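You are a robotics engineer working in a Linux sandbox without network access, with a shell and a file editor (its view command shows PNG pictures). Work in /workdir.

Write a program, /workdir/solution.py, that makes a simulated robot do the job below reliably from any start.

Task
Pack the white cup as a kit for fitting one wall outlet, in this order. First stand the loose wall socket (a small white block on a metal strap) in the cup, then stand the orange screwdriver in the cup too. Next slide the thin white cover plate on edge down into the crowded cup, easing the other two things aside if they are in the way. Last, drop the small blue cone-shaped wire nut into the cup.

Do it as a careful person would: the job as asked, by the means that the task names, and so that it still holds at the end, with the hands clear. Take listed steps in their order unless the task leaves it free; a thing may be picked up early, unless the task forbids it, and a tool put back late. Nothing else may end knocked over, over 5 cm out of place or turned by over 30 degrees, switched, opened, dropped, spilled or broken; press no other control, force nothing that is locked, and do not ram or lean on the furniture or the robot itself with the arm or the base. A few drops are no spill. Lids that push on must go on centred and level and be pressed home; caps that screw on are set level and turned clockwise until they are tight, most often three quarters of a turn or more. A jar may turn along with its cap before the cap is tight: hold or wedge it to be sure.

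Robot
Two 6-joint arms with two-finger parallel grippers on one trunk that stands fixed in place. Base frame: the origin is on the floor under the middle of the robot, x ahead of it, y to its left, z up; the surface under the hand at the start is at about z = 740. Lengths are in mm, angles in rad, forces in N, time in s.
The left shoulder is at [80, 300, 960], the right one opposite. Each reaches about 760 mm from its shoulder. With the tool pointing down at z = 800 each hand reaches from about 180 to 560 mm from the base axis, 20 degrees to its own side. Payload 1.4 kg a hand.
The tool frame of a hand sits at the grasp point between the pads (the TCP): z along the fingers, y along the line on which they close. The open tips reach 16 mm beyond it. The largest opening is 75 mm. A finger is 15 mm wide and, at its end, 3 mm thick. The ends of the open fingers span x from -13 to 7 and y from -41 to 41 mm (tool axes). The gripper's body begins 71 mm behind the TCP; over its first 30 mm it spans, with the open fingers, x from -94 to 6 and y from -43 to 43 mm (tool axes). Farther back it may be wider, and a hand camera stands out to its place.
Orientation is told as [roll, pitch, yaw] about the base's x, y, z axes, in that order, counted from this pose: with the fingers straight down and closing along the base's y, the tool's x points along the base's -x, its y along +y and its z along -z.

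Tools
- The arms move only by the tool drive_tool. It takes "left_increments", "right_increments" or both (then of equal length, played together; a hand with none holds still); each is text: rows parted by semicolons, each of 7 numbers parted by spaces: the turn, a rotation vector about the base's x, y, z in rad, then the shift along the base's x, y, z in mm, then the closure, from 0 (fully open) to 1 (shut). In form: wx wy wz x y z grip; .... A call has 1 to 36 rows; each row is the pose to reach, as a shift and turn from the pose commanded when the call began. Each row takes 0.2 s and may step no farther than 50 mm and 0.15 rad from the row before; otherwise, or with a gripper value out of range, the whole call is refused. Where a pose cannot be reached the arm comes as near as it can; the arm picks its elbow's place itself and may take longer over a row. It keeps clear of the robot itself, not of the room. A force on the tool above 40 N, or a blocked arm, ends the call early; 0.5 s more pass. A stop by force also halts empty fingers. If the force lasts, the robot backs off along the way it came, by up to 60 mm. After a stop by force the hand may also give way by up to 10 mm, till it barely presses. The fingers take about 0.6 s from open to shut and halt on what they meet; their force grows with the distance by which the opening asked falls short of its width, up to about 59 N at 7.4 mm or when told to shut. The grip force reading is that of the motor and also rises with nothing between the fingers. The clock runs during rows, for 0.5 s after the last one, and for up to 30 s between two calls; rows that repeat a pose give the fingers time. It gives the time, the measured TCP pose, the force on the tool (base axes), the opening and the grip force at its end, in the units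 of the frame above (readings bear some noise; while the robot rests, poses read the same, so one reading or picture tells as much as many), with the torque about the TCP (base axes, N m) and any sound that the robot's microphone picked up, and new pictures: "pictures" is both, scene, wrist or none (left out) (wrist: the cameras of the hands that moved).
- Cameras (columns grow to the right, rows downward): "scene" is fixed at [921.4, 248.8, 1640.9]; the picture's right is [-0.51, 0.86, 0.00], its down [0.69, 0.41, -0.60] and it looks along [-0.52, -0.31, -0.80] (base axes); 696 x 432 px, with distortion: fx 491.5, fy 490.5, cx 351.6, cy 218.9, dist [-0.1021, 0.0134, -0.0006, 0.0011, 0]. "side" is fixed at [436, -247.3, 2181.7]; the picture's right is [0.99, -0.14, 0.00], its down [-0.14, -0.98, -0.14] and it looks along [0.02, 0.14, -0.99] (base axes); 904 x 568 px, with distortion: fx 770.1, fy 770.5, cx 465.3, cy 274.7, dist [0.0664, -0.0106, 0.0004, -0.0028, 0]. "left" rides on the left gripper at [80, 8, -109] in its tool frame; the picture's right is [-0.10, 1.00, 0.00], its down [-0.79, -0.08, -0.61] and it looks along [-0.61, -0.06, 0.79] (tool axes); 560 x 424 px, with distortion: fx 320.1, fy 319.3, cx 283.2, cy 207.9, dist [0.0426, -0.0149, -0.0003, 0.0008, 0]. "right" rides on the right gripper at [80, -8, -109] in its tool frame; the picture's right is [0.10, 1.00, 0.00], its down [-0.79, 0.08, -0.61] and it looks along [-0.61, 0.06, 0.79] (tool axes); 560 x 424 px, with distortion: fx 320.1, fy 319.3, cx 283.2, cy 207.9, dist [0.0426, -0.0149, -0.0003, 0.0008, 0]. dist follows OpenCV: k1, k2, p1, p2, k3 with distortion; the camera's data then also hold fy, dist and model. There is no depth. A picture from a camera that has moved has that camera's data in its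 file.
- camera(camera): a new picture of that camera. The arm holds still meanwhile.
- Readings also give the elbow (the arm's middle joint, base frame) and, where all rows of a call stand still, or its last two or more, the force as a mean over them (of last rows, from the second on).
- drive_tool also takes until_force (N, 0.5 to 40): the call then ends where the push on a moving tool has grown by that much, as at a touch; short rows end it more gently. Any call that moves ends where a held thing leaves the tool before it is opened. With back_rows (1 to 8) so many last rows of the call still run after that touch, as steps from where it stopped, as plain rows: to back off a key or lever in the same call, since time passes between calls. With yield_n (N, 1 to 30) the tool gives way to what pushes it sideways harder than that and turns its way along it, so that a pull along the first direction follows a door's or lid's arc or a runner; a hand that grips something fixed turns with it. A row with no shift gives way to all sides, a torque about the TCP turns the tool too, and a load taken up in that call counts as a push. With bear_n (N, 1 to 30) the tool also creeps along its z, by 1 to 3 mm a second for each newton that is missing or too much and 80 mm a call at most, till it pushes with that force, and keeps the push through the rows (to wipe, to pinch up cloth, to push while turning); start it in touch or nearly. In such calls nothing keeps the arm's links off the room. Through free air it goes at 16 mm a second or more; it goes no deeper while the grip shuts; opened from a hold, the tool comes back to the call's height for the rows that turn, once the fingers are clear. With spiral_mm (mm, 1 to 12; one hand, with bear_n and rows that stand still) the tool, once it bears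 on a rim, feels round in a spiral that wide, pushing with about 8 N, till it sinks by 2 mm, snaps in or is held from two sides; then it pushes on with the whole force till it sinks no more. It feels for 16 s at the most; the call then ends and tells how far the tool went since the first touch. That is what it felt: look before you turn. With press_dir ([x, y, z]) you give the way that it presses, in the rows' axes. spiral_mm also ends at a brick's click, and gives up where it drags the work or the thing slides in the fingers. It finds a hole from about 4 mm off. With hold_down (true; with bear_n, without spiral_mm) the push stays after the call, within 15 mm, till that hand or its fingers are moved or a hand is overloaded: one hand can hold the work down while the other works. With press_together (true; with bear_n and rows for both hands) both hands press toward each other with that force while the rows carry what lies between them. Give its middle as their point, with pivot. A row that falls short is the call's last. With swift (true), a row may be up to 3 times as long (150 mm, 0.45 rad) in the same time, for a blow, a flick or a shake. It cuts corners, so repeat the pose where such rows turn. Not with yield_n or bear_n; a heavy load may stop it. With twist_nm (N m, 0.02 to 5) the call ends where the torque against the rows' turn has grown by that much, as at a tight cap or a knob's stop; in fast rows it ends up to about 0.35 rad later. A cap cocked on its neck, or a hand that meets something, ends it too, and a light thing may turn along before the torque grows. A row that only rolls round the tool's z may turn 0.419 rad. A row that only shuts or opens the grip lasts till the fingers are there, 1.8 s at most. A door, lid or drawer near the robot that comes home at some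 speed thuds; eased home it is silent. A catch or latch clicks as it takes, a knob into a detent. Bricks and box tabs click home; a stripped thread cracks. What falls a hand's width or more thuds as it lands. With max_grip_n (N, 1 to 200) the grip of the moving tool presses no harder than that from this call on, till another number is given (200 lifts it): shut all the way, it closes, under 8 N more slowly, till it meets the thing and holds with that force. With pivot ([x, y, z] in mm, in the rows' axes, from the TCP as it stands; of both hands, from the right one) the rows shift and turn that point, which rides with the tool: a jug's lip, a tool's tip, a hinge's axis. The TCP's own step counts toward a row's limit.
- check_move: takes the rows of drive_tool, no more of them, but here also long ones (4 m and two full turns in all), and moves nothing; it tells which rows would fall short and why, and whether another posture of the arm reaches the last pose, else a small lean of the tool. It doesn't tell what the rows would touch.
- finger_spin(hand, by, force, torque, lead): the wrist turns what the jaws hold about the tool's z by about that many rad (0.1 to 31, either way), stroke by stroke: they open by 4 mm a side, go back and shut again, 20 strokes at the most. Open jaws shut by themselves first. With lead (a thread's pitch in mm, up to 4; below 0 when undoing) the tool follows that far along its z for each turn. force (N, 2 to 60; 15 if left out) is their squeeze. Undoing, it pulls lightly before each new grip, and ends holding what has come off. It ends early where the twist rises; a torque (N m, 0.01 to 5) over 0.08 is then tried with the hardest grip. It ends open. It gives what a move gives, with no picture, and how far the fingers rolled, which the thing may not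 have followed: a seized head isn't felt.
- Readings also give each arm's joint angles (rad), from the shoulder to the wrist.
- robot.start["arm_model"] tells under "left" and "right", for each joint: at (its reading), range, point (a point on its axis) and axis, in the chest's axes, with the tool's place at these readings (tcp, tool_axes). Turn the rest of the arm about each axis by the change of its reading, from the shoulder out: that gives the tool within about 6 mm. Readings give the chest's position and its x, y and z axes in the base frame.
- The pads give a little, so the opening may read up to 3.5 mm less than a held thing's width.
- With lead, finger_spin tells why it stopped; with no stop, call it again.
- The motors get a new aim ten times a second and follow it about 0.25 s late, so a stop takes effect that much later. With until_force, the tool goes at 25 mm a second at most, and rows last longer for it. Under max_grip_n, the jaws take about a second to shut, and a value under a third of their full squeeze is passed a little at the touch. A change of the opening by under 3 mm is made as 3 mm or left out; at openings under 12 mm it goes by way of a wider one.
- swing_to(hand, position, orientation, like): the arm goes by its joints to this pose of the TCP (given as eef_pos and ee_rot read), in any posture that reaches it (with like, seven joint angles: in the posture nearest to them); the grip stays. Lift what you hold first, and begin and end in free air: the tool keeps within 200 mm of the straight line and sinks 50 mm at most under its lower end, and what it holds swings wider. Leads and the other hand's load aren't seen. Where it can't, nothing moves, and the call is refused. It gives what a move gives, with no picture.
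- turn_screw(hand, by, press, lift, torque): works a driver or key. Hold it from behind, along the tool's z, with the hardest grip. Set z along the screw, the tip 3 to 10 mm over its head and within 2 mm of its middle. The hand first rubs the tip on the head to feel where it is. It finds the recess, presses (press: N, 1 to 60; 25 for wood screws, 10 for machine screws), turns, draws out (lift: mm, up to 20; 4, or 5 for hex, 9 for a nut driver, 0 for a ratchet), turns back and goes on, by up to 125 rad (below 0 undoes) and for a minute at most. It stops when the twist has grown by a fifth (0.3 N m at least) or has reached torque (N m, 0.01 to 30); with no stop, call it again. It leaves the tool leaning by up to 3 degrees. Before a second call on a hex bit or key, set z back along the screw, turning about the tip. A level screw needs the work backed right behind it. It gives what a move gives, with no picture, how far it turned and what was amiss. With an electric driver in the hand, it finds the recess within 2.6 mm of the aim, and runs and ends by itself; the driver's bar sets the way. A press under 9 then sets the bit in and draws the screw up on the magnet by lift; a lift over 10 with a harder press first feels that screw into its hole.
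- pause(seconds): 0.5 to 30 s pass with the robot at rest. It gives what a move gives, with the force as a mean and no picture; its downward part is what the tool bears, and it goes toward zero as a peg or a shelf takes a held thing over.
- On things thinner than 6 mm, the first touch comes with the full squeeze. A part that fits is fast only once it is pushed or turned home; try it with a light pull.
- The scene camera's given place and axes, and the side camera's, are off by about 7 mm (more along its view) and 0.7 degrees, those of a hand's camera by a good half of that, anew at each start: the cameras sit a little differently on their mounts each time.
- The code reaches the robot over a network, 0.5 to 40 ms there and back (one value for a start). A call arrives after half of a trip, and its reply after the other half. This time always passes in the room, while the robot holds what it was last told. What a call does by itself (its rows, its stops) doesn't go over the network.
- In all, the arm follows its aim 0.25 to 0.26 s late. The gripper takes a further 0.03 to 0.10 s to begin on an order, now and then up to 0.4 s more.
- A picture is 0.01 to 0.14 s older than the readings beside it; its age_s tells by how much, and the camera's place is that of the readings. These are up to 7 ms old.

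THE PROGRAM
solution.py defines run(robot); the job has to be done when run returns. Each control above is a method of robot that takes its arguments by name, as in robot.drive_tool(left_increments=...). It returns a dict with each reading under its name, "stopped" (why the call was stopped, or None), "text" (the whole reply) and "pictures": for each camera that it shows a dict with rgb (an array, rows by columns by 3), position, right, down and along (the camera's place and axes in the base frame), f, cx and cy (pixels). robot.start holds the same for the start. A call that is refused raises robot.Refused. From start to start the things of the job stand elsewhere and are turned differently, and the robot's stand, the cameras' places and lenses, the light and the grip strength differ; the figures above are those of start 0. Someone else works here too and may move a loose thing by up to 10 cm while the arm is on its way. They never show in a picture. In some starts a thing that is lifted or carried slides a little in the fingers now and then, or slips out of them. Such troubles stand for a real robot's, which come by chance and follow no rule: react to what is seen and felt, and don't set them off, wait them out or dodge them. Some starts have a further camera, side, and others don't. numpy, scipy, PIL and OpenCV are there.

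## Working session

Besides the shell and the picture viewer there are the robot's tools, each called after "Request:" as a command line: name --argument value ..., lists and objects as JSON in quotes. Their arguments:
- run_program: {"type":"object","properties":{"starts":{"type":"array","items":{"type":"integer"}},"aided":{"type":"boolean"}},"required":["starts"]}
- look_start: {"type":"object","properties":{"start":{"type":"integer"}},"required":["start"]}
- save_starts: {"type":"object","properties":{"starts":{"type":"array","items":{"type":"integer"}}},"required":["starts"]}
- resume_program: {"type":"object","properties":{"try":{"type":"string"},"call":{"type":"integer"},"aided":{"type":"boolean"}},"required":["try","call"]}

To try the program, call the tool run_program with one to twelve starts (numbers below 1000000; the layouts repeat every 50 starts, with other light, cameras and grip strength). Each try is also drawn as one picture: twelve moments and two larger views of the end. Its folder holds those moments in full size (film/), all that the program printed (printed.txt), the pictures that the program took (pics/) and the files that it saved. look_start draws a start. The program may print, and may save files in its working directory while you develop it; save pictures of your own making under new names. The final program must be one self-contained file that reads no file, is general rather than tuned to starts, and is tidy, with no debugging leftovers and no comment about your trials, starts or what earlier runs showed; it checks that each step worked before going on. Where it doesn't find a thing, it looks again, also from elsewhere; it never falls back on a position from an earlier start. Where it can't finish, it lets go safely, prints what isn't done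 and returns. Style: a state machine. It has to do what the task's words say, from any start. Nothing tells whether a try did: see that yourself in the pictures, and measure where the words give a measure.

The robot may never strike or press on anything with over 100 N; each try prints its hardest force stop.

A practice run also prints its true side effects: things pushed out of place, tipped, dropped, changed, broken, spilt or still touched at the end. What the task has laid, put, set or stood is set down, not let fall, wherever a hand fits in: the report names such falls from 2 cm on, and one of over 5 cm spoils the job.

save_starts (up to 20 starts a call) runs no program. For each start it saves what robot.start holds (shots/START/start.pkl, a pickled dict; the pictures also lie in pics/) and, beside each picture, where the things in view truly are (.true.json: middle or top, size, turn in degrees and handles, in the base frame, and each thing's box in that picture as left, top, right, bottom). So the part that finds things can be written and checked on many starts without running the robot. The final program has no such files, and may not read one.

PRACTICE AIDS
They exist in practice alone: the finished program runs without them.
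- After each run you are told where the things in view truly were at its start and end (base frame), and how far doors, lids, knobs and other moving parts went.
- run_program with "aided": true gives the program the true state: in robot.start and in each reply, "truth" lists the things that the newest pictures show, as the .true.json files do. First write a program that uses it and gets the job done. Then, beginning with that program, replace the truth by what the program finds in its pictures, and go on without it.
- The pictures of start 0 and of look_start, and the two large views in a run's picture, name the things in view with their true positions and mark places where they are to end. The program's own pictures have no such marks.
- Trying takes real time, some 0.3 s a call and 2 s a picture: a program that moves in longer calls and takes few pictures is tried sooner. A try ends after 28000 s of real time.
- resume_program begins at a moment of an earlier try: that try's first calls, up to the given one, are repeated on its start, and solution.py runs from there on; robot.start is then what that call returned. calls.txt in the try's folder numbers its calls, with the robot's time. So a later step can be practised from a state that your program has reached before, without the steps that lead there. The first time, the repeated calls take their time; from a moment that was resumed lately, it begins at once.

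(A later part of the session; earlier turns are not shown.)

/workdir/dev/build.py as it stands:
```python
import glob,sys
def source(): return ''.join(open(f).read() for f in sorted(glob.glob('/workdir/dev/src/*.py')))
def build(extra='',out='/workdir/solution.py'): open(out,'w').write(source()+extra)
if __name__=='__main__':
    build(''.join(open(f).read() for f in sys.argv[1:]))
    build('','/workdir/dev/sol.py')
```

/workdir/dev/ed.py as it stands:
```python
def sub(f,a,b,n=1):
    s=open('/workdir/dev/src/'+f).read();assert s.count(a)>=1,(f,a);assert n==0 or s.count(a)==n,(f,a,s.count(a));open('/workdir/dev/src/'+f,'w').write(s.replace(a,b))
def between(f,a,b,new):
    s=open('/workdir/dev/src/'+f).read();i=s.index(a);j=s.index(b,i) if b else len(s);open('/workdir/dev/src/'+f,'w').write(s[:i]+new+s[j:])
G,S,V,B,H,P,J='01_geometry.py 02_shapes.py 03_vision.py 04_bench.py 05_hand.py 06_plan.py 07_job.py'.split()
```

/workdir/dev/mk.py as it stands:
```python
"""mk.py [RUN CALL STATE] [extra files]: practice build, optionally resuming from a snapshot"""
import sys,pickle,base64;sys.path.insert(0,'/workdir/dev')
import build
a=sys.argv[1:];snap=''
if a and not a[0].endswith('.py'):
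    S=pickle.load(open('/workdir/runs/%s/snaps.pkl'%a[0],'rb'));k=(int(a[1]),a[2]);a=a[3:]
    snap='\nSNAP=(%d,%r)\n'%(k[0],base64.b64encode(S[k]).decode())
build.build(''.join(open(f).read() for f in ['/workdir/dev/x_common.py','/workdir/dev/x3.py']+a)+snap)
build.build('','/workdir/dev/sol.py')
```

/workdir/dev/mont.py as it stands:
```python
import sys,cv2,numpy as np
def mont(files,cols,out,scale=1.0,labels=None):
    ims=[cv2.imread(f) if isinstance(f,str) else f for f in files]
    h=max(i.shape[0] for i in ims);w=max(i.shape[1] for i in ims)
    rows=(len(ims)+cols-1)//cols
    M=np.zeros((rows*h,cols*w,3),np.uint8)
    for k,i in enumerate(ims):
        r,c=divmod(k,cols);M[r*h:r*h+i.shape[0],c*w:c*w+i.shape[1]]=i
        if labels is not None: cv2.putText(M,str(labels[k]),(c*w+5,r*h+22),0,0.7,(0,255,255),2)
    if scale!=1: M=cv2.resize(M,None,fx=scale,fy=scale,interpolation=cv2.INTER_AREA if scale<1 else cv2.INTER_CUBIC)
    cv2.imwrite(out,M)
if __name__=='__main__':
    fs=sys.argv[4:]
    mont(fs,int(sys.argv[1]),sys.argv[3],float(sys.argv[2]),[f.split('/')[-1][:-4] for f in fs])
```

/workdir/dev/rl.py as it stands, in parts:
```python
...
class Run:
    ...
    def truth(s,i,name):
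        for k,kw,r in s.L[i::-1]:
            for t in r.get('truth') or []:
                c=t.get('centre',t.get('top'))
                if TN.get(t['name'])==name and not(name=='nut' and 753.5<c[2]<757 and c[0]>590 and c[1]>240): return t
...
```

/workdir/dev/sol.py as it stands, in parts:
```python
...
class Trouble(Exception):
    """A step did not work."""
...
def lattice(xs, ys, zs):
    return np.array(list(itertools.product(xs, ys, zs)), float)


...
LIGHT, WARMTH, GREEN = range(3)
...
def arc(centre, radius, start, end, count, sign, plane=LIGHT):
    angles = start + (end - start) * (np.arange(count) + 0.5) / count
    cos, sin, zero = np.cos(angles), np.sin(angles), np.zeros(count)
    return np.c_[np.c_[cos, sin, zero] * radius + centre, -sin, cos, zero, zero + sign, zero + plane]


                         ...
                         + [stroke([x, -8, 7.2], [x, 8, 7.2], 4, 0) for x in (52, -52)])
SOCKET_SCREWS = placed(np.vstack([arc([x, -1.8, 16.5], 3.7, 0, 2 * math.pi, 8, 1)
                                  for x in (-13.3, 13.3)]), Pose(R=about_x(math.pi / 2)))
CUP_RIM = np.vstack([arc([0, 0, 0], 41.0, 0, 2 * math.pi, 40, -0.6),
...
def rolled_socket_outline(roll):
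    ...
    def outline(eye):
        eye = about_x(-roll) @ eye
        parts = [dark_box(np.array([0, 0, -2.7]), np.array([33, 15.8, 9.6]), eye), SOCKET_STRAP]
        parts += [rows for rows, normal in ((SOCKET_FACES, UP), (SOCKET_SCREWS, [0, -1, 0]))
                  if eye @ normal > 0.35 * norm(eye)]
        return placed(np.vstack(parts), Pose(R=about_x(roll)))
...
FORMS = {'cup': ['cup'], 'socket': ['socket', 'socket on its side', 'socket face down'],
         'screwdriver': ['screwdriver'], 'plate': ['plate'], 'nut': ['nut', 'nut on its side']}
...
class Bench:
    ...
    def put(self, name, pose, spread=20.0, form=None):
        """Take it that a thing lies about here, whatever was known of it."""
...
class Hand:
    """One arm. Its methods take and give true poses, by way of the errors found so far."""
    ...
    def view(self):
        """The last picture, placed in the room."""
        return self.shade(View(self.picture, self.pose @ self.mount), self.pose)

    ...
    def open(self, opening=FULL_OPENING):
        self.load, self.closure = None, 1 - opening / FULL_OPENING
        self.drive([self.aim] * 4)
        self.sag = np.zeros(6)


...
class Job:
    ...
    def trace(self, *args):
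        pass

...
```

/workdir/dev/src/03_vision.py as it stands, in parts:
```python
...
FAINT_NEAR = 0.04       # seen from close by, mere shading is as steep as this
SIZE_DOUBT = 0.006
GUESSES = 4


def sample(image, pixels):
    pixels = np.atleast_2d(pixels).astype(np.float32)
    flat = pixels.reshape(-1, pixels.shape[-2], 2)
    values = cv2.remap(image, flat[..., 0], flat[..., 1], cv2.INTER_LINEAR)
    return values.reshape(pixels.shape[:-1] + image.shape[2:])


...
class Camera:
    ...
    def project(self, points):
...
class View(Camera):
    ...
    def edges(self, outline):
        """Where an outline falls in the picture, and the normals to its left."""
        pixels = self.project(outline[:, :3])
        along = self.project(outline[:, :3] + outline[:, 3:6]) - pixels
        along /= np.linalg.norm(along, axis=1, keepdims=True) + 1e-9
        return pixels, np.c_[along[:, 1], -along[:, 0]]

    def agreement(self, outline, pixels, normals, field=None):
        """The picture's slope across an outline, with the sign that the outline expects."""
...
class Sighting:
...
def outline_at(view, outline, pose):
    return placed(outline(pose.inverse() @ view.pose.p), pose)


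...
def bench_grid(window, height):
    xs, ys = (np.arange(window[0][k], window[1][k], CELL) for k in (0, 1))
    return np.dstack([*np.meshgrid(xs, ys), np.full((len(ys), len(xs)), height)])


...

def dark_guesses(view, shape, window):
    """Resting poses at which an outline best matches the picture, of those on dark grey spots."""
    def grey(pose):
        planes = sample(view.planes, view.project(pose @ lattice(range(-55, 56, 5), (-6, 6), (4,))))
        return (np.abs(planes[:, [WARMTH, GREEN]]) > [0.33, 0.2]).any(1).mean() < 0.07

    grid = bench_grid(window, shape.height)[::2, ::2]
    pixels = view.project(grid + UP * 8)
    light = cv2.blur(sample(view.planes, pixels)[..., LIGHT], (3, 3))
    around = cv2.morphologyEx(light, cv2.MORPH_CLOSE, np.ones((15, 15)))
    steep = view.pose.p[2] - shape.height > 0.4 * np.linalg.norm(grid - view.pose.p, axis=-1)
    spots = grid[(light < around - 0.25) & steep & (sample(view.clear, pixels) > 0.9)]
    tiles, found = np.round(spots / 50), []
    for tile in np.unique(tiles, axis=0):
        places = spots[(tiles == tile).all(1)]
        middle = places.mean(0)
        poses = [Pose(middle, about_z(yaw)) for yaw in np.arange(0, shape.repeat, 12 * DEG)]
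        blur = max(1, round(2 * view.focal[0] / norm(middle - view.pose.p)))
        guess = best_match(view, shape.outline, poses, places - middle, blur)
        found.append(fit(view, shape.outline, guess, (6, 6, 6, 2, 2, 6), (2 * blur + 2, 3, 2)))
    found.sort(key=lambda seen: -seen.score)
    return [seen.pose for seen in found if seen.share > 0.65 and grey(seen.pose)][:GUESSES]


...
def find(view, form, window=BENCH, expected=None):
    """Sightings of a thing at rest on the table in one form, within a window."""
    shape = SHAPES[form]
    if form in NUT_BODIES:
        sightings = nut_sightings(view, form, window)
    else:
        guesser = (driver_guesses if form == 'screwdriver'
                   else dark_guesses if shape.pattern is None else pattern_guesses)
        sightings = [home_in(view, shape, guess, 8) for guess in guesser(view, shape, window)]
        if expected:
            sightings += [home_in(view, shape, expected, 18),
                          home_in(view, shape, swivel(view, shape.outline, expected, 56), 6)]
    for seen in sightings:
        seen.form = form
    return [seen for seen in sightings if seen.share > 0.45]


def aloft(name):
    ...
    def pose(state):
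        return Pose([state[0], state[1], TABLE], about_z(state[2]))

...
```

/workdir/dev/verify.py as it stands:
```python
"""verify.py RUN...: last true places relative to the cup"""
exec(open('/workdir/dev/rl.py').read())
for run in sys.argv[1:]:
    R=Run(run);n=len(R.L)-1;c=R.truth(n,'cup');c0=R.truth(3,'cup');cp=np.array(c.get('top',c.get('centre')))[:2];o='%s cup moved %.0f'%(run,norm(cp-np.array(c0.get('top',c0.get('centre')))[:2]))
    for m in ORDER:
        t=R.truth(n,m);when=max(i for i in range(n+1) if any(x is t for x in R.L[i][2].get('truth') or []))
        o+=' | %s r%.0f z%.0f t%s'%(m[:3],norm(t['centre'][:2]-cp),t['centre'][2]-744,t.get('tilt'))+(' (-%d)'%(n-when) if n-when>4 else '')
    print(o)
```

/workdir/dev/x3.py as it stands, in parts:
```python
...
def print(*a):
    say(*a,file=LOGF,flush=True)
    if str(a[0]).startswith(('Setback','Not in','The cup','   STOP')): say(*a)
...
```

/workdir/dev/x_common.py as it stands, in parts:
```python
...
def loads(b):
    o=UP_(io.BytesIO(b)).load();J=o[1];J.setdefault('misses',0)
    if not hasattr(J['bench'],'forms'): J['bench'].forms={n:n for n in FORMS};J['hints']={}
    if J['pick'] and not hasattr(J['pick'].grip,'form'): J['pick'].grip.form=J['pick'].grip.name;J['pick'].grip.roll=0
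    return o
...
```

View /workdir/dev/m1.png

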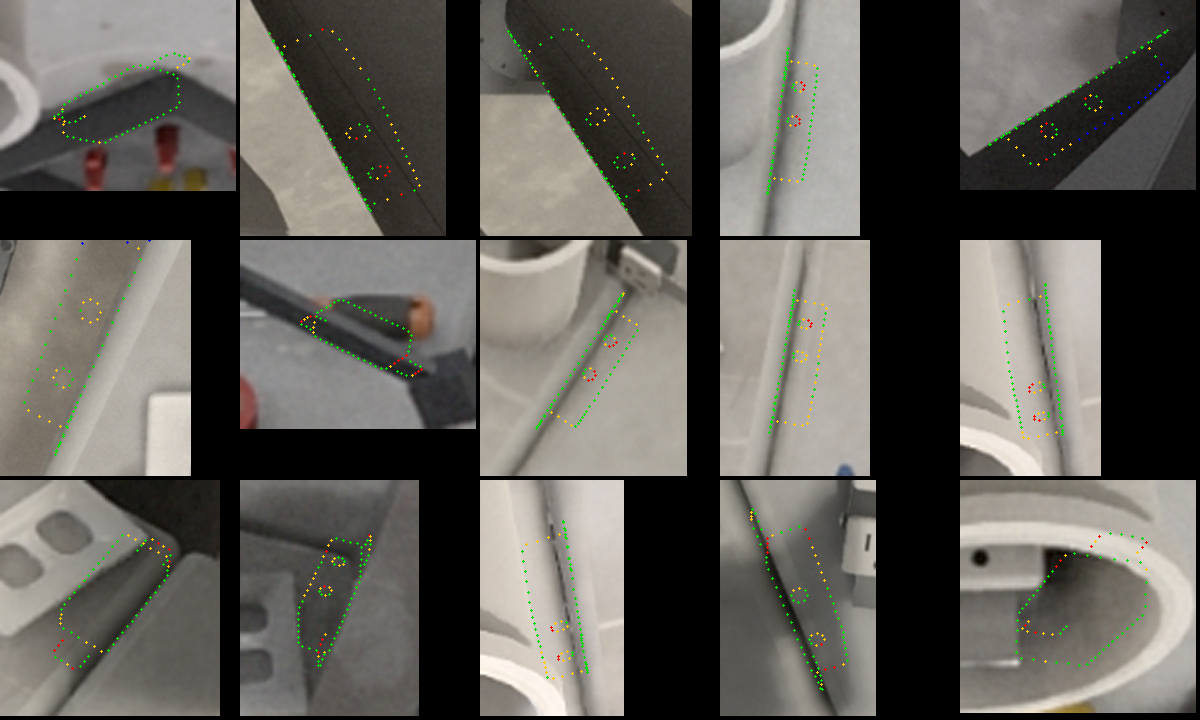

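```bash
cd /workdir; cat > /tmp/e7.py <<'E'
exec(open('/workdir/dev/ed.py').read())
between(V,"def dark_guesses(","    grid = bench_grid(window, shape.height)[::2, ::2]",'''def is_dark_block(view, shape, pose):
    """Whether an outline lies on something uncoloured that ends where it does, unlike a groove."""
    planes = sample(view.planes, view.project(pose @ lattice(range(-55, 56, 5), (-6, 6), (4,))))
    rows = outline_at(view, shape.outline, pose)
    ends = rows[(np.abs(rows[:, 3:6] @ pose.R[:, 0]) < 0.7) & (rows[:, 6] != 0)]
    return ((np.abs(planes[:, [WARMTH, GREEN]]) > [0.33, 0.2]).any(1).mean() < 0.07
            and np.tanh(view.agreement(ends, *view.edges(ends)) / FAINT_NEAR).mean() > 0.4)


def dark_guesses(view, shape, window):
    """Resting poses at which an outline best matches the picture, of those on its dark spots."""
''')
sub(V,"""    found.sort(key=lambda seen: -seen.score)
    return [seen.pose for seen in found if seen.share > 0.65 and grey(seen.pose)][:GUESSES]
""","""    return [seen.pose for seen in sorted(found, key=lambda seen: -seen.score)
            if seen.share > 0.65 and is_dark_block(view, shape, seen.pose)][:GUESSES]
""")
E
python3 /tmp/e7.py; python3 dev/mk.py; python3 dev/t_r.py 026_start35 74 93; python3 dev/t_r4.py
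```

```text
76 left  t90 d302: | -- far 0.47 | 0.68/1.00 y -95 far 0.33 | 0.46/1.00 y  88 far 0.27 err [ 7. -2. -5.] 1.4s
78 left  t90 d221: | -- far 0.38 | 0.68/0.89 y -97 | 0.35/0.96 y  86 err [ 2. -0. -6.] 1.4s
80 scene t90 d928: | -- far 0.39 | -- far 0.57 | -- far 0.49 4.3s
81 side  t90 d1018: | 0.33/1.00 y 150 far 0.40 | 0.67/1.00 y -98 far 0.52 | 0.47/1.00 y  81 far 0.43 err [-4. -2.  7.] 6.5s
83 left  t90 d417: | -- far 0.40 | 0.72/0.78 y -97 | 0.34/0.91 y  86 far 0.39 err [ 13.  -1. -11.] 1.3s
85 left  t90 d363: | 0.23/1.00 y 136 far 0.38 | 0.75/0.72 y -94 | -- err [ 2.  4. -0.] 0.9s
87 left  t90 d299: | -- far 0.36 | 0.64/0.78 y -95 | 0.41/1.00 y  85 err [ 3.  0. -3.] 1.0s
92 right t90 d419: | 0.48/1.00 y 173 far 0.38 | 0.64/1.00 y  83 flip 0.43 | 0.50/1.00 y  77 far 0.40 err [-7. -0. -1.] 1.4s
69
028_start23 72 right face down 0.67/1.00 z-28 tilt 8
028_start27 11 left on its side 0.58/0.80 z-32 tilt 2
028_start23 3 scene face down 0.57/1.00 z8 tilt 7
026_start35 80 scene on its side 0.57/1.00 z-42 tilt 12
028_start23 3 scene on its side 0.54/1.00 z23 tilt 2
027_start8 37 left face down 0.52/1.00 z6 tilt 10
028_start27 3 scene face down 0.51/1.00 z-22 tilt 2
028_start17 3 scene face down 0.51/1.00 z-33 tilt 5
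028_start19 3 scene face down 0.50/1.00 z-34 tilt 4
028_start27 107 left face down 0.50/1.00 z-20 tilt 2
10
```

```bash
cd /workdir; cat > dev/slips.py <<'E'
exec(open('/workdir/dev/rl.py').read())
import glob
for f in sorted(glob.glob('/workdir/runs/0*/trace.txt')):
    if 'left the tool' not in open(f).read() and 'slipped' not in open(f).read(): continue
    run=f.split('/')[-2]
    try: R=Run(run)
    except Exception: continue
    for i,(k,kw,r) in enumerate(R.L):
        if 'left the tool' in (r.get('stopped') or ''):
            side='left' if 'left_increments' in kw else 'right';st=[k for k in R.S if k[0]<i][-1];name=loads(R.S[st])[1]['todo'][0]
            g=max(j for j in range(i) if R.L[j][0]=='drive_tool' and R.L[j][1].get('max_grip_n',0)>5)
            after=[j for j in range(i+1,len(R.L)) if R.L[j][0]=='camera'][:1]
            t0=R.truth(g,name);t1=R.truth(after[0],name) if after else t0
            print(run,i,st[1],name,side,r['stopped'][:18],'of',len(kw[side+'_increments'].split(';')),'dt %.1f'%(r['clock']-R.L[g][2]['clock']),'moved',(np.array(r[side+'_eef_pos'])-R.L[g][2][side+'_eef_pos']).round(),'land',np.array(t1['centre'])-t0['centre'],'tilt',t1['tilt'])
E
python3 dev/slips.py
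```

```text
017_start22 33 stand_socket socket left stopped in row 1 ( of 7 dt 1.3 moved [-6.  6.  9.] land [-145.  123.  -10.] tilt 51
025_start4 123 grasp plate left stopped in row 5 ( of 5 dt 2.0 moved [ 5. -0. 61.] land [3. 1. 0.] tilt 0
025_start4 389 carry nut left stopped in row 7 ( of 11 dt 3.6 moved [  74. -123.  216.] land [166. 129.  -7.] tilt 101
026_start26 21 grasp socket left stopped in row 5 ( of 5 dt 2.7 moved [ 1. -0. 60.] land [ 5. -4. -1.] tilt 0
026_start26 51 grasp socket left stopped in row 5 ( of 5 dt 1.4 moved [-4.  2. 56.] land [-3. -1. -1.] tilt 0
026_start26 173 grasp plate left stopped in row 4 ( of 5 dt 1.7 moved [-1.  0. 43.] land [-2.  1.  0.] tilt 0
026_start35 23 grasp socket left stopped in row 5 ( of 5 dt 2.0 moved [ 2. -0. 53.] land [-2.  2. -1.] tilt 0
026_start35 37 grasp socket left stopped in row 5 ( of 5 dt 1.7 moved [ 1. -1. 50.] land [ 1.  2. -1.] tilt 0
026_start35 71 carry socket left stopped in row 13  of 36 dt 5.0 moved [ 12. -43. 129.] land [  22. -162.    3.] tilt 90
027_start11 28 grasp socket left stopped in row 5 ( of 5 dt 2.3 moved [-3. -1. 59.] land [-5. -1. -1.] tilt 0
027_start11 136 grasp plate left stopped in row 5 ( of 5 dt 2.0 moved [-6.  4. 56.] land [-4.  4.  0.] tilt 0
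027_start15 25 carry socket left stopped in row 6 ( of 28 dt 3.8 moved [ 61. -58. 101.] land [72. 42. -1.] tilt 0
028_start21 104 grasp plate left stopped in row 5 ( of 5 dt 2.8 moved [ 4. -3. 61.] land [9. 0. 0.] tilt 0
028_start28 151 grasp nut left stopped in row 4 ( of 5 dt 1.5 moved [ 5. -0. 40.] land [74. 35. -7.] tilt 101
```

```bash
cd /workdir; python3 dev/mk.py 026_start35 74 locate
```

```text
(no output)
```

Request:
resume_program --try "026_start35" --call 74 --aided true

```text
start 35: the program ran to its end; ended at 486 s after 188 calls; force stops 0; side effects: none; picture: runs/030_start35/film.png
truly, at the start (base frame, mm): unfitted wall receptacle middle [459.0, 255.0, 752.0], turned -31.0 degrees; wash cup top [491.0, 100.0, 744.0], turned -133.0 degrees; cross screwdriver middle [444.0, -241.0, 755.0], turned 93.0 degrees; outlet cover plate middle [452.0, -10.0, 743.0], turned -90.0 degrees; wire nut middle [623.0, 181.0, 752.0], turned 80.0 degrees; pendulum lock middle [589.0, -390.0, 787.0], turned to -0.0 degrees (shut 0.0, open 44.0); brush cup middle [491.0, 100.0, 795.0], turned -133.0 degrees; laser level switch middle [624.0, -389.0, 841.0], turned to -0.0 degrees (shut 0.0, open 44.0); flagging tape middle [542.0, -140.0, 755.0], turned -90.0 degrees; laser level middle [630.0, -400.0, 787.0], turned -75.0 degrees; stud finder middle [470.0, -580.0, 756.0], turned 70.0 degrees; stud finder switch middle [455.0, -620.0, 778.0], turned to -0.0 degrees (shut 0.0, open 44.0); wire nut middle [732.0, 342.0, 755.0], turned -87.0 degrees; wire nut middle [704.0, 469.0, 755.0], turned -180.0 degrees; electrical box middle [630.0, -580.0, 775.0], turned -40.0 degrees; wire nut middle [732.0, 438.0, 755.0], turned -175.0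 degrees
truly, at the end (base frame, mm): unfitted wall receptacle middle [524.0, 88.0, 796.0], turned -116.0 degrees; wash cup top [504.0, 97.0, 744.0], turned -130.0 degrees; cross screwdriver middle [518.0, 107.0, 833.0], turned -116.0 degrees; outlet cover plate middle [496.0, 101.0, 801.0], turned 64.0 degrees; pendulum lock middle [589.0, -390.0, 787.0], turned to -0.0 degrees (shut 0.0, open 44.0); laser level switch middle [624.0, -389.0, 841.0], turned to -0.0 degrees (shut 0.0, open 44.0); stud finder middle [470.0, -580.0, 756.0], turned 70.0 degrees; stud finder switch middle [455.0, -620.0, 778.0], turned to -0.0 degrees (shut 0.0, open 44.0); brush cup middle [504.0, 97.0, 795.0], turned -130.0 degrees; laser level middle [630.0, -400.0, 787.0], turned -75.0 degrees; flagging tape middle [542.0, -140.0, 755.0], turned -90.0 degrees
truly, parts that move: pendulum lock turns from 0 (shut) to 44 (open) degrees: -0 at the start, -0 to -0 on the way, -0 at the end; laser level switch turns from 0 (shut) to 44 (open) degrees: -0 at the start, -0 to -0 on the way, -0 at the end; stud finder switch turns from 0 (shut) to 44 (open) degrees: -0 at the start, -0 to -0 on the way, -0 at the end; voltage pen switch turns from 0 (shut) to 44 (open) degrees: -0 at the start, -0 to -0 on the way, -0 at the end
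The cup is packed.
```

```bash
cd /workdir; head -42 runs/030_start35/trace.txt | cut -c1-200; python3 dev/verify.py 030_start35; cat dev/seq.py
```

```text
 74   140s locate socket
      #2 see socket on its side 0.66/1.00  pre [  30.2 -116.1   -1.2] err [ 4.5 -0.9]
      #2 see cup 0.77/0.81  pre [-2.   2.3  1. ] err [1.8 0.1]
 76   142s choose socket
      #2 choose 0.65 ('left', array([-27.,   0.,  14.]), 80) [414.1 160.  760.9]
 76   142s approach socket
      #4 see socket on its side 0.65/0.95  pre [-6.2  0.7 -7.9] err [-1.  -1.1]
      #4 see nut 0.74/1.00  pre [-2.3 -4.1  0. ] err [-0.3 -0.7]
 78   147s grasp socket
      #6 see socket on its side 0.68/0.94  pre [ 0.4  0.5 -6.1] err [-1.3 -1. ]
      #11 at grasp off [-0.   0.  -0.5] z 0.5 [-0.1, -0.6, 2.1]
      #12 gripped 24.4 31.7
 87   159s shift socket
      #18 shifted off [-0.1 -4.2  2.5] z 2.3 [-1.0, 1.6, -1.4]
 94   172s locate socket
      #22 see socket 0.82/1.00 REJECTED pre [5.6 6.1 1.3] err [-3.9 -5. ]
      #22 see socket 0.82/1.00 REJECTED pre [5.5 6.1 1.4] err [-3.9 -5. ]
      #22 MISS socket 140 ['0.82 socket', '0.82 socket']
      #24 see socket 0.86/0.82  pre [4.7 9.7 1.8] err [-1.   4.8]
 98   181s choose socket
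      #24 choose 1.37 ('left', array([-53.,   0.,  14.]), 62) None
 98   181s approach socket
      #26 see socket 0.85/0.93  pre [-2.9 -4.4  0. ] err [-3.1  1.2]
100   187s grasp socket
      #28 see socket 0.86/0.88  pre [-0.8 -2.5 -0.4] err [-3.4 -0. ]
      #30 at grasp off [-0.7  0.8  0.1] z -0.4 [-0.9, 1.1, 1.7]
      #31 gripped 17.0 27.8
106   197s carry socket
109   205s align socket
      #37 see cup 0.60/0.94  pre [ 0.4 -0.6  1.2] err [2.2 0.2]
      #37 watch 0.56/0.88 [ 6.3 -0.4 -1.4] [-0.1 -3.1  4.2] mid [ 16.4  -0.6 184.4] lean -3.1 cup err [1.9 1.1]  | soc [ 15   1 185] t95
      #41 hover foot [  4   0 128] mid [ 11   0 180] cup err [1.9 1.1]  | soc [  9   1 180] t91
115   218s stand_socket socket
      #45 h16 foot [10 -2 16] mid [20 -2 68] cup err [1.9 1.1]  | soc [18  1 68] t89
      #46 h-3 foot [16 -2 -1] mid [26 -2 51] cup err [-1.7 -0.6]  | soc [21  0 52] t89
      #46 down foot [16 -2 -1] mid [26 -2 51] cup err [-1.7 -0.6]  | soc [21  0 52] t89
123   230s inspect socket
      #51 see cup 0.73/0.94  pre [ 2.8 -0.4  3.7] err [ 3.  -1.4]
      #51 see nut 0.71/1.00  pre [1.8 1.2 0. ] err [-0.8 -1. ]
      #51 see cup 0.73/0.94  pre [-3.2  1.4  3. ] err [ 2.6 -1.1]
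      #51 inspect 0.55/0.29 mid [21. -1. 48.] lean [17. -1.] cup err [2.8 0.1]  | soc [23  0 52] t86
125   232s locate screwdriver
030_start35 cup moved 13 | soc r22 z52 t86 | scr r17 z89 t82 | pla r9 z57 t92 | nut r26 z14 t42
"""seq.py RUN a b names: truth per call, in the cup's frame (or base with -b)"""
exec(open('/workdir/dev/rl.py').read())
run,a,b=sys.argv[1],int(sys.argv[2]),int(sys.argv[3]);names=[n for n in sys.argv[4:] if n!='-b'];base='-b' in sys.argv
R=Run(run);off=min(k[0] for k in R.S);f=R.state(a+off)[1]['facing']
for i in range(a,b+1):
    k,kw,r=R.L[i];T={}
    for t in r.get('truth') or []:
        c=t.get('centre',t.get('top'))
        if not(TN.get(t['name'])=='nut' and 753.5<c[2]<757 and c[0]>590 and c[1]>240): T[TN.get(t['name'])]=t
    c=R.truth(i,'cup');cp=c.get('top',c.get('centre'));C=Pose() if base else Pose([*cp[:2],FLOOR],about_z(f)).inverse();o='%d %.1fs %s cup %s'%(i,r['clock'] if 'clock' in r else 0,k[:3]+('L' if 'left_increments' in kw else ''),np.array(cp).astype(int))
    if k=='drive_tool':
        s='left' if 'left_increments' in kw else 'right';o+=' op %.0f tcp %s f %s'%(r[s+'_opening'],(C@r[s+'_eef_pos']).round().astype(int),np.round(r[s+'_ft_force']).astype(int))
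        if 'heard' in r['text']: o+=' '+re.search('heard[^\n]*',r['text']).group()
    for n in names:
        if n in T: o+=' | %s %s y%d t%s'%(n[:3],(C@T[n]['centre']).round().astype(int),T[n]['yaw'],T[n].get('tilt'))+(' h%s'%(C@T[n]['handles'][0]).round().astype(int) if T[n].get('handles') and n=='screwdriver' else '')
    print(o)
```

```bash
cd /workdir; cat > /tmp/e8.py <<'E'
exec(open('/workdir/dev/ed.py').read())
sub(S,"arc([x, -1.8, 16.5], 3.7, 0, 2 * math.pi, 8, 1)","arc([x, -1.8, 16], 3.6, 0, 2 * math.pi, 8, 1)")
sub(S,"(-13.3, 13.3)","(-13, 13)")
sub(S,"np.array([0, 0, -2.7]), np.array([33, 15.8, 9.6])","np.array([0, 0, -2.7]), np.array([32, 15.3, 9.4])")
sub(V,"""    for seen in sightings:
        seen.form = form
""","""    for seen in sightings:
        seen.form = form
        if form not in FORMS:
            seen.covariance *= FALLEN_DOUBT
""")
sub(V,"SIZE_DOUBT = 0.006\n","SIZE_DOUBT = 0.006\nFALLEN_DOUBT = 6        # what has fallen over is fitted less exactly, and may not lie level\n")
E
python3 /tmp/e8.py; python3 dev/mk.py; python3 dev/t_r.py 030_start35 0 8; python3 dev/t_r.py 026_start35 74 88
cat > dev/x8.py <<'E'

# ---- practice only: let things fall in mid-carry
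DROPS={'socket':2,'screwdriver':1,'plate':1,'nut':1};FUSE=(7,19)
_drive=Hand.drive;_rng=[]
def drive(s,aims,**o):
    if not _rng: _rng.append(np.random.default_rng(int(abs(s.robot.start['left_eef_pos'][0]*1000+s.robot.start['right_eef_pos'][1]*10))))
    L=s.load
    if L and DROPS.get(L.name) and not o and sys._getframe(2).f_code.co_name in('travel','move') :
        if not hasattr(L,'fuse'): L.fuse=int(_rng[0].integers(*FUSE)) if s.side=='left' or _rng[0].random()<.6 else 999
        if 0<L.fuse<=len(aims) and sys._getframe(2).f_code.co_name=='travel':
            k=L.fuse;_drive(s,aims[:k]);DROPS[L.name]-=1;s.load=None;s.closure=max(0,1-(L.width+14)/75)
            print('   DROP',L.name,'from',s.pose.p.round())
            _drive(s,(aims[k:k+2]+[s.aim]*2)[:2]);s.closure=1.0;_drive(s,[s.aim]*2);s.aim,s.astray=s.read,True
            s.bench.put(L.name,s.pose@L.pose,60.0)
            raise Trouble(f'the {L.name} was dropped by the test')
        L.fuse-=len(aims)
    return _drive(s,aims,**o)
import sys
Hand.drive=drive
E
python3 dev/mk.py dev/x8.py
```

```text
76 left  t90 d302: | -- far 0.47 | 0.68/1.00 y -94 | 0.48/1.00 y  87 far 0.23 err [2. 2. 0.] 1.1s
78 left  t90 d221: | -- far 0.38 | 0.67/0.89 y -97 flip 0.34 | 0.36/0.96 y  86 err [-1.  1. -0.] 1.2s
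80 scene t90 d928: | -- far 0.39 | -- far 0.40 | -- far 0.48 3.6s
81 side  t90 d1018: | 0.33/1.00 y 150 far 0.40 | 0.67/1.00 y -97 far 0.52 | -- far 0.48 err [-9. -3. 24.] 5.6s
83 left  t90 d417: | -- far 0.40 | 0.76/0.78 y -97 far 0.27 | 0.31/1.00 y 112 far 0.45 err [ 5.  2. -3.] 1.2s
85 left  t90 d363: | 0.23/1.00 y 136 far 0.38 | 0.69/0.74 y -92 | -- err [ 3.  6. -1.] 0.8s
87 left  t90 d299: | -- far 0.36 | 0.64/0.77 y -94 | 0.41/0.84 y  30 err [-0.  4.  4.] 0.9sTraceback (most recent call last):
  File "/workdir/dev/t_r.py", line 10, in <module>
    if cam in SIDES: h=R.hand(cam,i);h.load=None;v=h.view();win=np.array([c[:2]-140,c[:2]+140])
                       ~~~~~~^^^^^^^
  File "<string>", line 23, in hand
  File "<string>", line 21, in state
IndexError: list index out of range
```

Request:
run_program --starts '[31,32,34,36,38,39]' --aided true

```text
start 31: the program ran to its end; ended at 317 s after 153 calls; force stops 0; side effects: new receptacle is still touched; picture: runs/031_start31/film.png
truly, at the start (base frame, mm): unfitted wall receptacle middle [351.0, 385.0, 752.0], turned -120.0 degrees; wash cup top [569.0, 266.0, 744.0], turned -170.0 degrees; cross screwdriver middle [425.0, -211.0, 755.0], turned 3.0 degrees; outlet cover plate middle [365.0, 181.0, 743.0], turned -69.0 degrees; wire nut middle [433.0, 321.0, 752.0], turned 122.0 degrees; brush cup middle [569.0, 266.0, 795.0], turned -170.0 degrees; laser level switch middle [574.0, -389.0, 841.0], turned to -0.0 degrees (shut 0.0, open 44.0); laser level middle [580.0, -400.0, 787.0], turned -75.0 degrees; wire nut middle [654.0, 374.0, 755.0], turned -97.0 degrees; stud finder middle [420.0, -580.0, 756.0], turned 70.0 degrees; wire nut middle [682.0, 342.0, 755.0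], turned -87.0 degrees; flagging tape middle [460.0, -8.0, 755.0], turned -90.0 degrees; wire nut middle [654.0, 469.0, 755.0], turned -180.0 degrees; wire nut middle [710.0, 311.0, 755.0], turned -171.0 degrees; wire nut middle [682.0, 438.0, 755.0], turned -175.0 degrees; electrical box middle [580.0, -580.0, 775.0], turned -40.0 degrees
truly, at the end (base frame, mm): unfitted wall receptacle middle [388.0, 399.0, 762.0], turned -29.0 degrees; wash cup top [569.0, 266.0, 744.0], turned -170.0 degrees; cross screwdriver middle [425.0, -211.0, 755.0], turned 3.0 degrees; outlet cover plate middle [365.0, 181.0, 743.0], turned -69.0 degrees; wire nut middle [618.0, 484.0, 752.0], turned 32.0 degrees; brush cup middle [569.0, 266.0, 795.0], turned -170.0 degrees; wire nut middle [654.0, 469.0, 755.0], turned -180.0 degrees; wire nut middle [654.0, 374.0, 755.0], turned -97.0 degrees; nine-volt battery middle [650.0, 550.0, 748.0], turned -77.0 degrees; wire nut middle [682.0, 438.0, 755.0], turned -175.0 degrees; wire nut middle [682.0, 469.0, 755.0], turned -88.0 degrees; wire nut middle [682.0, 343.0, 755.0], turned -87.0 degrees; laser level switch middle [574.0, -389.0, 841.0], turned to -0.0 degrees (shut 0.0, open 44.0); pendulum lock middle [539.0, -390.0, 787.0], turned to -0.0 degrees (shut 0.0, open 44.0); wire nut middle [710.0, 406.0, 755.0], turned -173.0 degrees; parts tray middle [710.0, 390.0, 754.0], turned -90.0 degrees
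truly, parts that move: laser level switch turns from 0 (shut) to 44 (open) degrees: -0 at the start, -0 to -0 on the way, -0 at the end; pendulum lock turns from 0 (shut) to 44 (open) degrees: -0 at the start, -0 to -0 on the way, -0 at the end
Setback: the socket was dropped by the test
Setback: the socket was dropped by the test
Setback: the socket is not where it was
   STOP 71 stopped in row 11 (left hand): the held thing left the tool; the commanded pose is now the measured one
Setback: the socket slipped out of the left hand
Setback: the socket is not where it was
Setback: the socket is not where it was
Setback: the socket is not where it was
   STOP 107 stopped in row 5 (left hand): the held thing left the tool; the commanded pose is now the measured one
Setback: the socket slipped out of the left hand
   STOP 123 stopped in row 5 (left hand): the held thing left the tool; the commanded pose is now the measured one
Setback: the socket slipped out of the left hand
Setback: the left arm fell short of a pose
Setback: the left arm fell short of a pose
Setback: the left arm fell short of a pose
Setback: the left arm fell short of a pose
Setback: the left arm fell short of a pose
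Setback: the left arm fell short of a pose
Setback: the left arm fell short of a pose
Setback: the left arm fell short of a pose
Setback: the left arm fell short of a pose
Setback: the left arm fell short of a pose
Setback: the left arm fell short of a pose
Not in the cup: socket, screwdriver, plate, nut

start 32: the program ran to its end; ended at 479 s after 267 calls; force stops 0; side effects: none; picture: runs/031_start32/film.png
truly, at the start (base frame, mm): unfitted wall receptacle middle [539.0, 176.0, 752.0], turned 105.0 degrees; wash cup top [609.0, -64.0, 744.0], turned 119.0 degrees; cross screwdriver middle [377.0, -342.0, 755.0], turned -29.0 degrees; outlet cover plate middle [391.0, -4.0, 743.0], turned 97.0 degrees; wire nut middle [518.0, 42.0, 752.0], turned 65.0 degrees; flagging tape middle [460.0, -190.0, 755.0], turned -90.0 degrees; pendulum lock middle [539.0, -390.0, 787.0], turned to -0.0 degrees (shut 0.0, open 44.0); laser level switch middle [574.0, -389.0, 841.0], turned to -0.0 degrees (shut 0.0, open 44.0); laser level middle [580.0, -400.0, 787.0], turned -75.0 degrees; wire nut middle [654.0, 374.0, 755.0], turned -97.0 degrees; stud finder middle [420.0, -580.0, 756.0], turned 70.0 degrees; wire nut middle [682.0, 342.0, 755.0], turned -87.0 degrees; brush cup middle [609.0, -64.0, 795.0], turned 119.0 degrees; wire nut middle [654.0, 469.0, 755.0], turned -180.0 degrees; stud finder switch middle [405.0, -620.0, 778.0], turned to -0.0 degrees (shut 0.0, open 44.0); wire nut middle [710.0, 311.0, 755.0], turned -171.0 degrees
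truly, at the end (base frame, mm): unfitted wall receptacle middle [634.0, -81.0, 796.0], turned 54.0 degrees; wash cup top [616.0, -67.0, 744.0], turned 118.0 degrees; cross screwdriver middle [632.0, -60.0, 833.0], turned -126.0 degrees; outlet cover plate middle [605.0, -59.0, 801.0], turned 53.0 degrees; wire nut middle [597.0, -88.0, 791.0], turned 52.0 degrees; laser level switch middle [574.0, -389.0, 841.0], turned to -0.0 degrees (shut 0.0, open 44.0); pendulum lock middle [539.0, -390.0, 787.0], turned to -0.0 degrees (shut 0.0, open 44.0); flagging tape middle [460.0, -190.0, 755.0], turned -90.0 degrees; stud finder middle [420.0, -580.0, 756.0], turned 70.0 degrees; laser level middle [580.0, -400.0, 787.0], turned -75.0 degrees; stud finder switch middle [405.0, -620.0, 778.0], turned to -0.0 degrees (shut 0.0, open 44.0); electrical box middle [580.0, -580.0, 775.0], turned -40.0 degrees; wire nut middle [654.0, 374.0, 755.0], turned -97.0 degrees; wire nut middle [654.0, 469.0, 755.0], turned -180.0 degrees
truly, parts that move: pendulum lock turns from 0 (shut) to 44 (open) degrees: -0 at the start, -0 to -0 on the way, -0 at the end; laser level switch turns from 0 (shut) to 44 (open) degrees: -0 at the start, -0 to -0 on the way, -0 at the end; stud finder switch turns from 0 (shut) to 44 (open) degrees: -0 at the start, -0 to -0 on the way, -0 at the end; voltage pen switch turns from 0 (shut) to 44 (open) degrees: -0 at the start, -0 to -0 on the way, -0 at the end; print button slides from 0 (shut) to 3 (open) mm: -0 at the start, -0 to -0 on the way, -0 at the end; label dial turns from 0 (shut) to 120 (open) degrees: 0 at the start, 0 to 0 on the way, 0 at the end
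Setback: the socket was dropped by the test
Setback: the socket was dropped by the test
Setback: the screwdriver was dropped by the test
Setback: the plate was dropped by the test
   STOP 203 stopped in row 5 (left hand): the held thing left the tool; the commanded pose is now the measured one
Setback: the plate slipped out of the left hand
The cup is packed.

start 34: the program ran to its end; ended at 539 s after 294 calls; force stops 0; side effects: none; picture: runs/031_start34/film.png
truly, at the start (base frame, mm): unfitted wall receptacle middle [520.0, 511.0, 752.0], turned -112.0 degrees; wash cup top [537.0, 219.0, 744.0], turned -179.0 degrees; cross screwdriver middle [348.0, -230.0, 755.0], turned 89.0 degrees; outlet cover plate middle [342.0, 150.0, 743.0], turned 16.0 degrees; wire nut middle [415.0, 295.0, 752.0], turned 144.0 degrees; pendulum lock middle [539.0, -340.0, 787.0], turned to -0.0 degrees (shut 0.0, open 44.0); laser level switch middle [574.0, -339.0, 841.0], turned to -0.0 degrees (shut 0.0, open 44.0); laser level middle [580.0, -350.0, 787.0], turned -75.0 degrees; stud finder middle [420.0, -530.0, 756.0], turned 70.0 degrees; stud finder switch middle [405.0, -570.0, 778.0], turned to -0.0 degrees (shut 0.0, open 44.0); electrical box middle [580.0, -530.0, 775.0], turned -40.0 degrees; flagging tape middle [460.0, 31.0, 755.0], turned -90.0 degrees; nine-volt battery middle [650.0, 600.0, 748.0], turned -77.0 degrees
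truly, at the end (base frame, mm): unfitted wall receptacle middle [568.0, 215.0, 796.0], turned -98.0 degrees; wash cup top [547.0, 218.0, 744.0], turned -177.0 degrees; cross screwdriver middle [561.0, 232.0, 833.0], turned -99.0 degrees; outlet cover plate middle [535.0, 220.0, 801.0], turned -101.0 degrees; wire nut middle [558.0, 189.0, 757.0], turned 17.0 degrees; laser level switch middle [574.0, -339.0, 841.0], turned to -0.0 degrees (shut 0.0, open 44.0); stud finder middle [420.0, -530.0, 756.0], turned 70.0 degrees; pendulum lock middle [539.0, -340.0, 787.0], turned to -0.0 degrees (shut 0.0, open 44.0); stud finder switch middle [405.0, -570.0, 778.0], turned to -0.0 degrees (shut 0.0, open 44.0); laser level middle [580.0, -350.0, 787.0], turned -75.0 degrees; brush cup middle [547.0, 218.0, 795.0], turned -177.0 degrees; electrical box middle [580.0, -530.0, 775.0], turned -40.0 degrees; wire nut middle [654.0, 424.0, 755.0], turned -97.0 degrees; flagging tape middle [460.0, 31.0, 755.0], turned -90.0 degrees
truly, parts that move: pendulum lock turns from 0 (shut) to 44 (open) degrees: -0 at the start, -0 to -0 on the way, -0 at the end; laser level switch turns from 0 (shut) to 44 (open) degrees: -0 at the start, -0 to -0 on the way, -0 at the end; stud finder switch turns from 0 (shut) to 44 (open) degrees: -0 at the start, -0 to -0 on the way, -0 at the end; voltage pen switch turns from 0 (shut) to 44 (open) degrees: -0 at the start, -0 to -0 on the way, -0 at the end; battery cover turns from 0 (shut) to 110 (open) degrees: -0 at the start, -0 to -0 on the way, -0 at the end
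Setback: the socket was dropped by the test
Setback: the socket was dropped by the test
   STOP 155 stopped in row 5 (left hand): the held thing left the tool; the commanded pose is now the measured one
Setback: the plate slipped out of the left hand
   STOP 171 stopped in row 4 (left hand): the held thing left the tool; the commanded pose is now the measured one
Setback: the plate slipped out of the left hand
Setback: the plate was dropped by the test
Setback: the nut was dropped by the test
The cup is packed.

start 36: the program ran to its end; ended at 562 s after 268 calls; force stops 0; side effects: none; picture: runs/031_start36/film.png
truly, at the start (base frame, mm): unfitted wall receptacle middle [482.0, 450.0, 752.0], turned 130.0 degrees; wash cup top [482.0, 147.0, 744.0], turned 179.0 degrees; cross screwdriver middle [338.0, -37.0, 755.0], turned -109.0 degrees; outlet cover plate middle [356.0, 124.0, 743.0], turned -79.0 degrees; wire nut middle [372.0, 216.0, 752.0], turned 110.0 degrees; laser level switch middle [574.0, -389.0, 841.0], turned to -0.0 degrees (shut 0.0, open 44.0); laser level middle [580.0, -400.0, 787.0], turned -75.0 degrees; stud finder middle [420.0, -580.0, 756.0], turned 70.0 degrees; stud finder switch middle [405.0, -620.0, 778.0], turned to -0.0 degrees (shut 0.0, open 44.0); flagging tape middle [460.0, 11.0, 755.0], turned -90.0 degrees; electrical box middle [580.0, -580.0, 775.0], turned -40.0 degrees; nine-volt battery middle [650.0, 550.0, 748.0], turned -77.0 degrees
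truly, at the end (base frame, mm): unfitted wall receptacle middle [510.0, 134.0, 796.0], turned 69.0 degrees; wash cup top [489.0, 142.0, 744.0], turned -175.0 degrees; cross screwdriver middle [504.0, 153.0, 833.0], turned -110.0 degrees; outlet cover plate middle [482.0, 143.0, 801.0], turned -108.0 degrees; wire nut middle [420.0, 60.0, 746.0], turned 123.0 degrees; laser level switch middle [574.0, -389.0, 841.0], turned to -0.0 degrees (shut 0.0, open 44.0); pendulum lock middle [539.0, -390.0, 787.0], turned to -0.0 degrees (shut 0.0, open 44.0); stud finder middle [420.0, -580.0, 756.0], turned 70.0 degrees; laser level middle [580.0, -400.0, 787.0], turned -75.0 degrees; stud finder switch middle [405.0, -620.0, 778.0], turned to -0.0 degrees (shut 0.0, open 44.0); brush cup middle [489.0, 142.0, 795.0], turned -175.0 degrees; electrical box middle [580.0, -580.0, 775.0], turned -40.0 degrees; wire nut middle [654.0, 374.0, 755.0], turned -97.0 degrees; wire nut middle [654.0, 469.0, 755.0], turned -180.0 degrees
truly, parts that move: laser level switch turns from 0 (shut) to 44 (open) degrees: -0 at the start, -0 to -0 on the way, -0 at the end; stud finder switch turns from 0 (shut) to 44 (open) degrees: -0 at the start, -0 to -0 on the way, -0 at the end; voltage pen switch turns from 0 (shut) to 44 (open) degrees: -0 at the start, -0 to -0 on the way, -0 at the end; battery cover turns from 0 (shut) to 110 (open) degrees: -0 at the start, -0 to -0 on the way, -0 at the end; pendulum lock turns from 0 (shut) to 44 (open) degrees: -0 at the start, -0 to -0 on the way, -0 at the end
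Setback: the socket was dropped by the test
Setback: the socket was dropped by the test
Setback: the plate was dropped by the test
Setback: the nut was dropped by the test
Setback: no hand can get at the nut
Setback: no hand can get at the nut
Setback: no hand can get at the nut
Setback: no hand can get at the nut
Setback: no hand can get at the nut
Setback: no hand can get at the nut
Setback: no hand can get at the nut
Setback: no hand can get at the nut
Setback: no hand can get at the nut
Setback: no hand can get at the nut
Setback: no hand can get at the nut
Setback: no hand can get at the nut
Setback: no hand can get at the nut
Setback: no hand can get at the nut
Setback: no hand can get at the nut
Not in the cup: nut

start 38: the program ran to its end; ended at 517 s after 264 calls; force stops 0; side effects: none; picture: runs/031_start38/film.png
truly, at the start (base frame, mm): unfitted wall receptacle middle [411.0, 223.0, 752.0], turned -90.0 degrees; wash cup top [562.0, 122.0, 744.0], turned -63.0 degrees; cross screwdriver middle [318.0, -368.0, 755.0], turned -88.0 degrees; outlet cover plate middle [359.0, 50.0, 743.0], turned 15.0 degrees; wire nut middle [434.0, 116.0, 752.0], turned 145.0 degrees; laser level switch middle [524.0, -389.0, 841.0], turned to -0.0 degrees (shut 0.0, open 44.0); laser level middle [530.0, -400.0, 787.0], turned -75.0 degrees; flagging tape middle [410.0, -88.0, 755.0], turned -90.0 degrees; wire nut middle [604.0, 374.0, 755.0], turned -97.0 degrees; brush cup middle [562.0, 122.0, 795.0], turned -63.0 degrees; wire nut middle [632.0, 342.0, 755.0], turned -87.0 degrees; wire nut middle [660.0, 311.0, 755.0], turned -171.0 degrees; wire nut middle [604.0, 469.0, 755.0], turned -180.0 degrees; wire nut middle [632.0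, 438.0, 755.0], turned -175.0 degrees; parts tray middle [660.0, 390.0, 754.0], turned -90.0 degrees; stud finder middle [370.0, -580.0, 756.0], turned 70.0 degrees
truly, at the end (base frame, mm): unfitted wall receptacle middle [587.0, 111.0, 796.0], turned 68.0 degrees; wash cup top [566.0, 119.0, 744.0], turned -59.0 degrees; cross screwdriver middle [583.0, 130.0, 833.0], turned -113.0 degrees; outlet cover plate middle [560.0, 121.0, 801.0], turned 69.0 degrees; wire nut middle [506.0, 106.0, 746.0], turned -93.0 degrees; laser level switch middle [524.0, -389.0, 841.0], turned to -0.0 degrees (shut 0.0, open 44.0); pendulum lock middle [489.0, -390.0, 787.0], turned to -0.0 degrees (shut 0.0, open 44.0); laser level middle [530.0, -400.0, 787.0], turned -75.0 degrees; stud finder middle [370.0, -580.0, 756.0], turned 70.0 degrees; stud finder switch middle [355.0, -620.0, 778.0], turned to -0.0 degrees (shut 0.0, open 44.0); flagging tape middle [410.0, -88.0, 755.0], turned -90.0 degrees; wire nut middle [604.0, 374.0, 755.0], turned -97.0 degrees; electrical box middle [530.0, -580.0, 775.0], turned -40.0 degrees; wire nut middle [604.0, 469.0, 755.0], turned -180.0 degrees; wire nut middle [632.0, 342.0, 755.0], turned -87.0 degrees; brush cup middle [566.0, 119.0, 795.0], turned -59.0 degrees
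truly, parts that move: laser level switch turns from 0 (shut) to 44 (open) degrees: -0 at the start, -0 to -0 on the way, -0 at the end; stud finder switch turns from 0 (shut) to 44 (open) degrees: -0 at the start, -0 to -0 on the way, -0 at the end; pendulum lock turns from 0 (shut) to 44 (open) degrees: -0 at the start, -0 to -0 on the way, -0 at the end; voltage pen switch turns from 0 (shut) to 44 (open) degrees: -0 at the start, -0 to -0 on the way, -0 at the end; label dial turns from 0 (shut) to 120 (open) degrees: 0 at the start, 0 to 0 on the way, 0 at the end; print button slides from 0 (shut) to 3 (open) mm: -0 at the start, -0 to -0 on the way, -0 at the end
Setback: the socket was dropped by the test
Setback: the socket was dropped by the test
Setback: the screwdriver was dropped by the test
Setback: the plate was dropped by the test
Setback: the nut was dropped by the test
Setback: no hand can get at the nut
Setback: no hand can get at the nut
Setback: no hand can get at the nut
Setback: no hand can get at the nut
Setback: no hand can get at the nut
Setback: no hand can get at the nut
Setback: no hand can get at the nut
Setback: no hand can get at the nut
Setback: no hand can get at the nut
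Setback: no hand can get at the nut
Setback: no hand can get at the nut
Setback: no hand can get at the nut
Setback: no hand can get at the nut
Setback: no hand can get at the nut
Not in the cup: nut

start 39: the program ran to its end; ended at 661 s after 341 calls; force stops 0; side effects: none; picture: runs/031_start39/film.png
truly, at the start (base frame, mm): unfitted wall receptacle middle [386.0, 219.0, 752.0], turned -6.0 degrees; wash cup top [550.0, 84.0, 744.0], turned 106.0 degrees; cross screwdriver middle [320.0, -304.0, 755.0], turned 48.0 degrees; outlet cover plate middle [339.0, -78.0, 743.0], turned -2.0 degrees; wire nut middle [445.0, 180.0, 752.0], turned -151.0 degrees; laser level switch middle [524.0, -389.0, 841.0], turned to -0.0 degrees (shut 0.0, open 44.0); laser level middle [530.0, -400.0, 787.0], turned -75.0 degrees; flagging tape middle [449.0, -140.0, 755.0], turned -90.0 degrees; wire nut middle [604.0, 374.0, 755.0], turned -97.0 degrees; wire nut middle [632.0, 342.0, 755.0], turned -87.0 degrees; brush cup middle [550.0, 84.0, 795.0], turned 106.0 degrees; wire nut middle [660.0, 311.0, 755.0], turned -171.0 degrees; parts tray middle [660.0, 390.0, 754.0], turned -90.0 degrees; stud finder middle [370.0, -580.0, 756.0], turned 70.0 degrees; wire nut middle [660.0, 406.0, 755.0], turned -173.0 degrees; wire nut middle [688.0, 342.0, 755.0], turned 7.0 degrees
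truly, at the end (base frame, mm): unfitted wall receptacle middle [575.0, 72.0, 796.0], turned 66.0 degrees; wash cup top [554.0, 80.0, 744.0], turned 105.0 degrees; cross screwdriver middle [569.0, 92.0, 833.0], turned -113.0 degrees; outlet cover plate middle [543.0, 86.0, 801.0], turned -117.0 degrees; wire nut middle [552.0, 51.0, 767.0], turned 65.0 degrees; laser level switch middle [524.0, -389.0, 841.0], turned to -0.0 degrees (shut 0.0, open 44.0); pendulum lock middle [489.0, -390.0, 787.0], turned to -0.0 degrees (shut 0.0, open 44.0); laser level middle [530.0, -400.0, 787.0], turned -75.0 degrees; stud finder middle [370.0, -580.0, 756.0], turned 70.0 degrees; stud finder switch middle [355.0, -620.0, 778.0], turned to -0.0 degrees (shut 0.0, open 44.0); flagging tape middle [449.0, -140.0, 755.0], turned -90.0 degrees; electrical box middle [530.0, -580.0, 775.0], turned -40.0 degrees; wire nut middle [604.0, 374.0, 755.0], turned -97.0 degrees; wire nut middle [604.0, 469.0, 755.0], turned -180.0 degrees; wire nut middle [632.0, 342.0, 755.0], turned -87.0 degrees; wire nut middle [632.0, 438.0, 755.0], turned -175.0 degrees
truly, parts that move: laser level switch turns from 0 (shut) to 44 (open) degrees: -0 at the start, -0 to -0 on the way, -0 at the end; voltage pen switch turns from 0 (shut) to 44 (open) degrees: -0 at the start, -0 to -0 on the way, -0 at the end; stud finder switch turns from 0 (shut) to 44 (open) degrees: -0 at the start, -0 to -0 on the way, -0 at the end; pendulum lock turns from 0 (shut) to 44 (open) degrees: -0 at the start, -0 to -0 on the way, -0 at the end; print button slides from 0 (shut) to 3 (open) mm: -0 at the start, -0 to -0 on the way, -0 at the end; label dial turns from 0 (shut) to 120 (open) degrees: 0 at the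 start, 0 to 0 on the way, 0 at the end; battery cover turns from 0 (shut) to 110 (open) degrees: -0 at the start, -0 to -0 on the way, -0 at the end; detector test button slides from 0 (shut) to 3 (open) mm: -0 at the start, -0 to -0 on the way, -0 at the end
Setback: the socket was dropped by the test
Setback: the socket was dropped by the test
Setback: the screwdriver was dropped by the test
Setback: the plate was dropped by the test
Setback: the nut was dropped by the test
The cup is packed.
```

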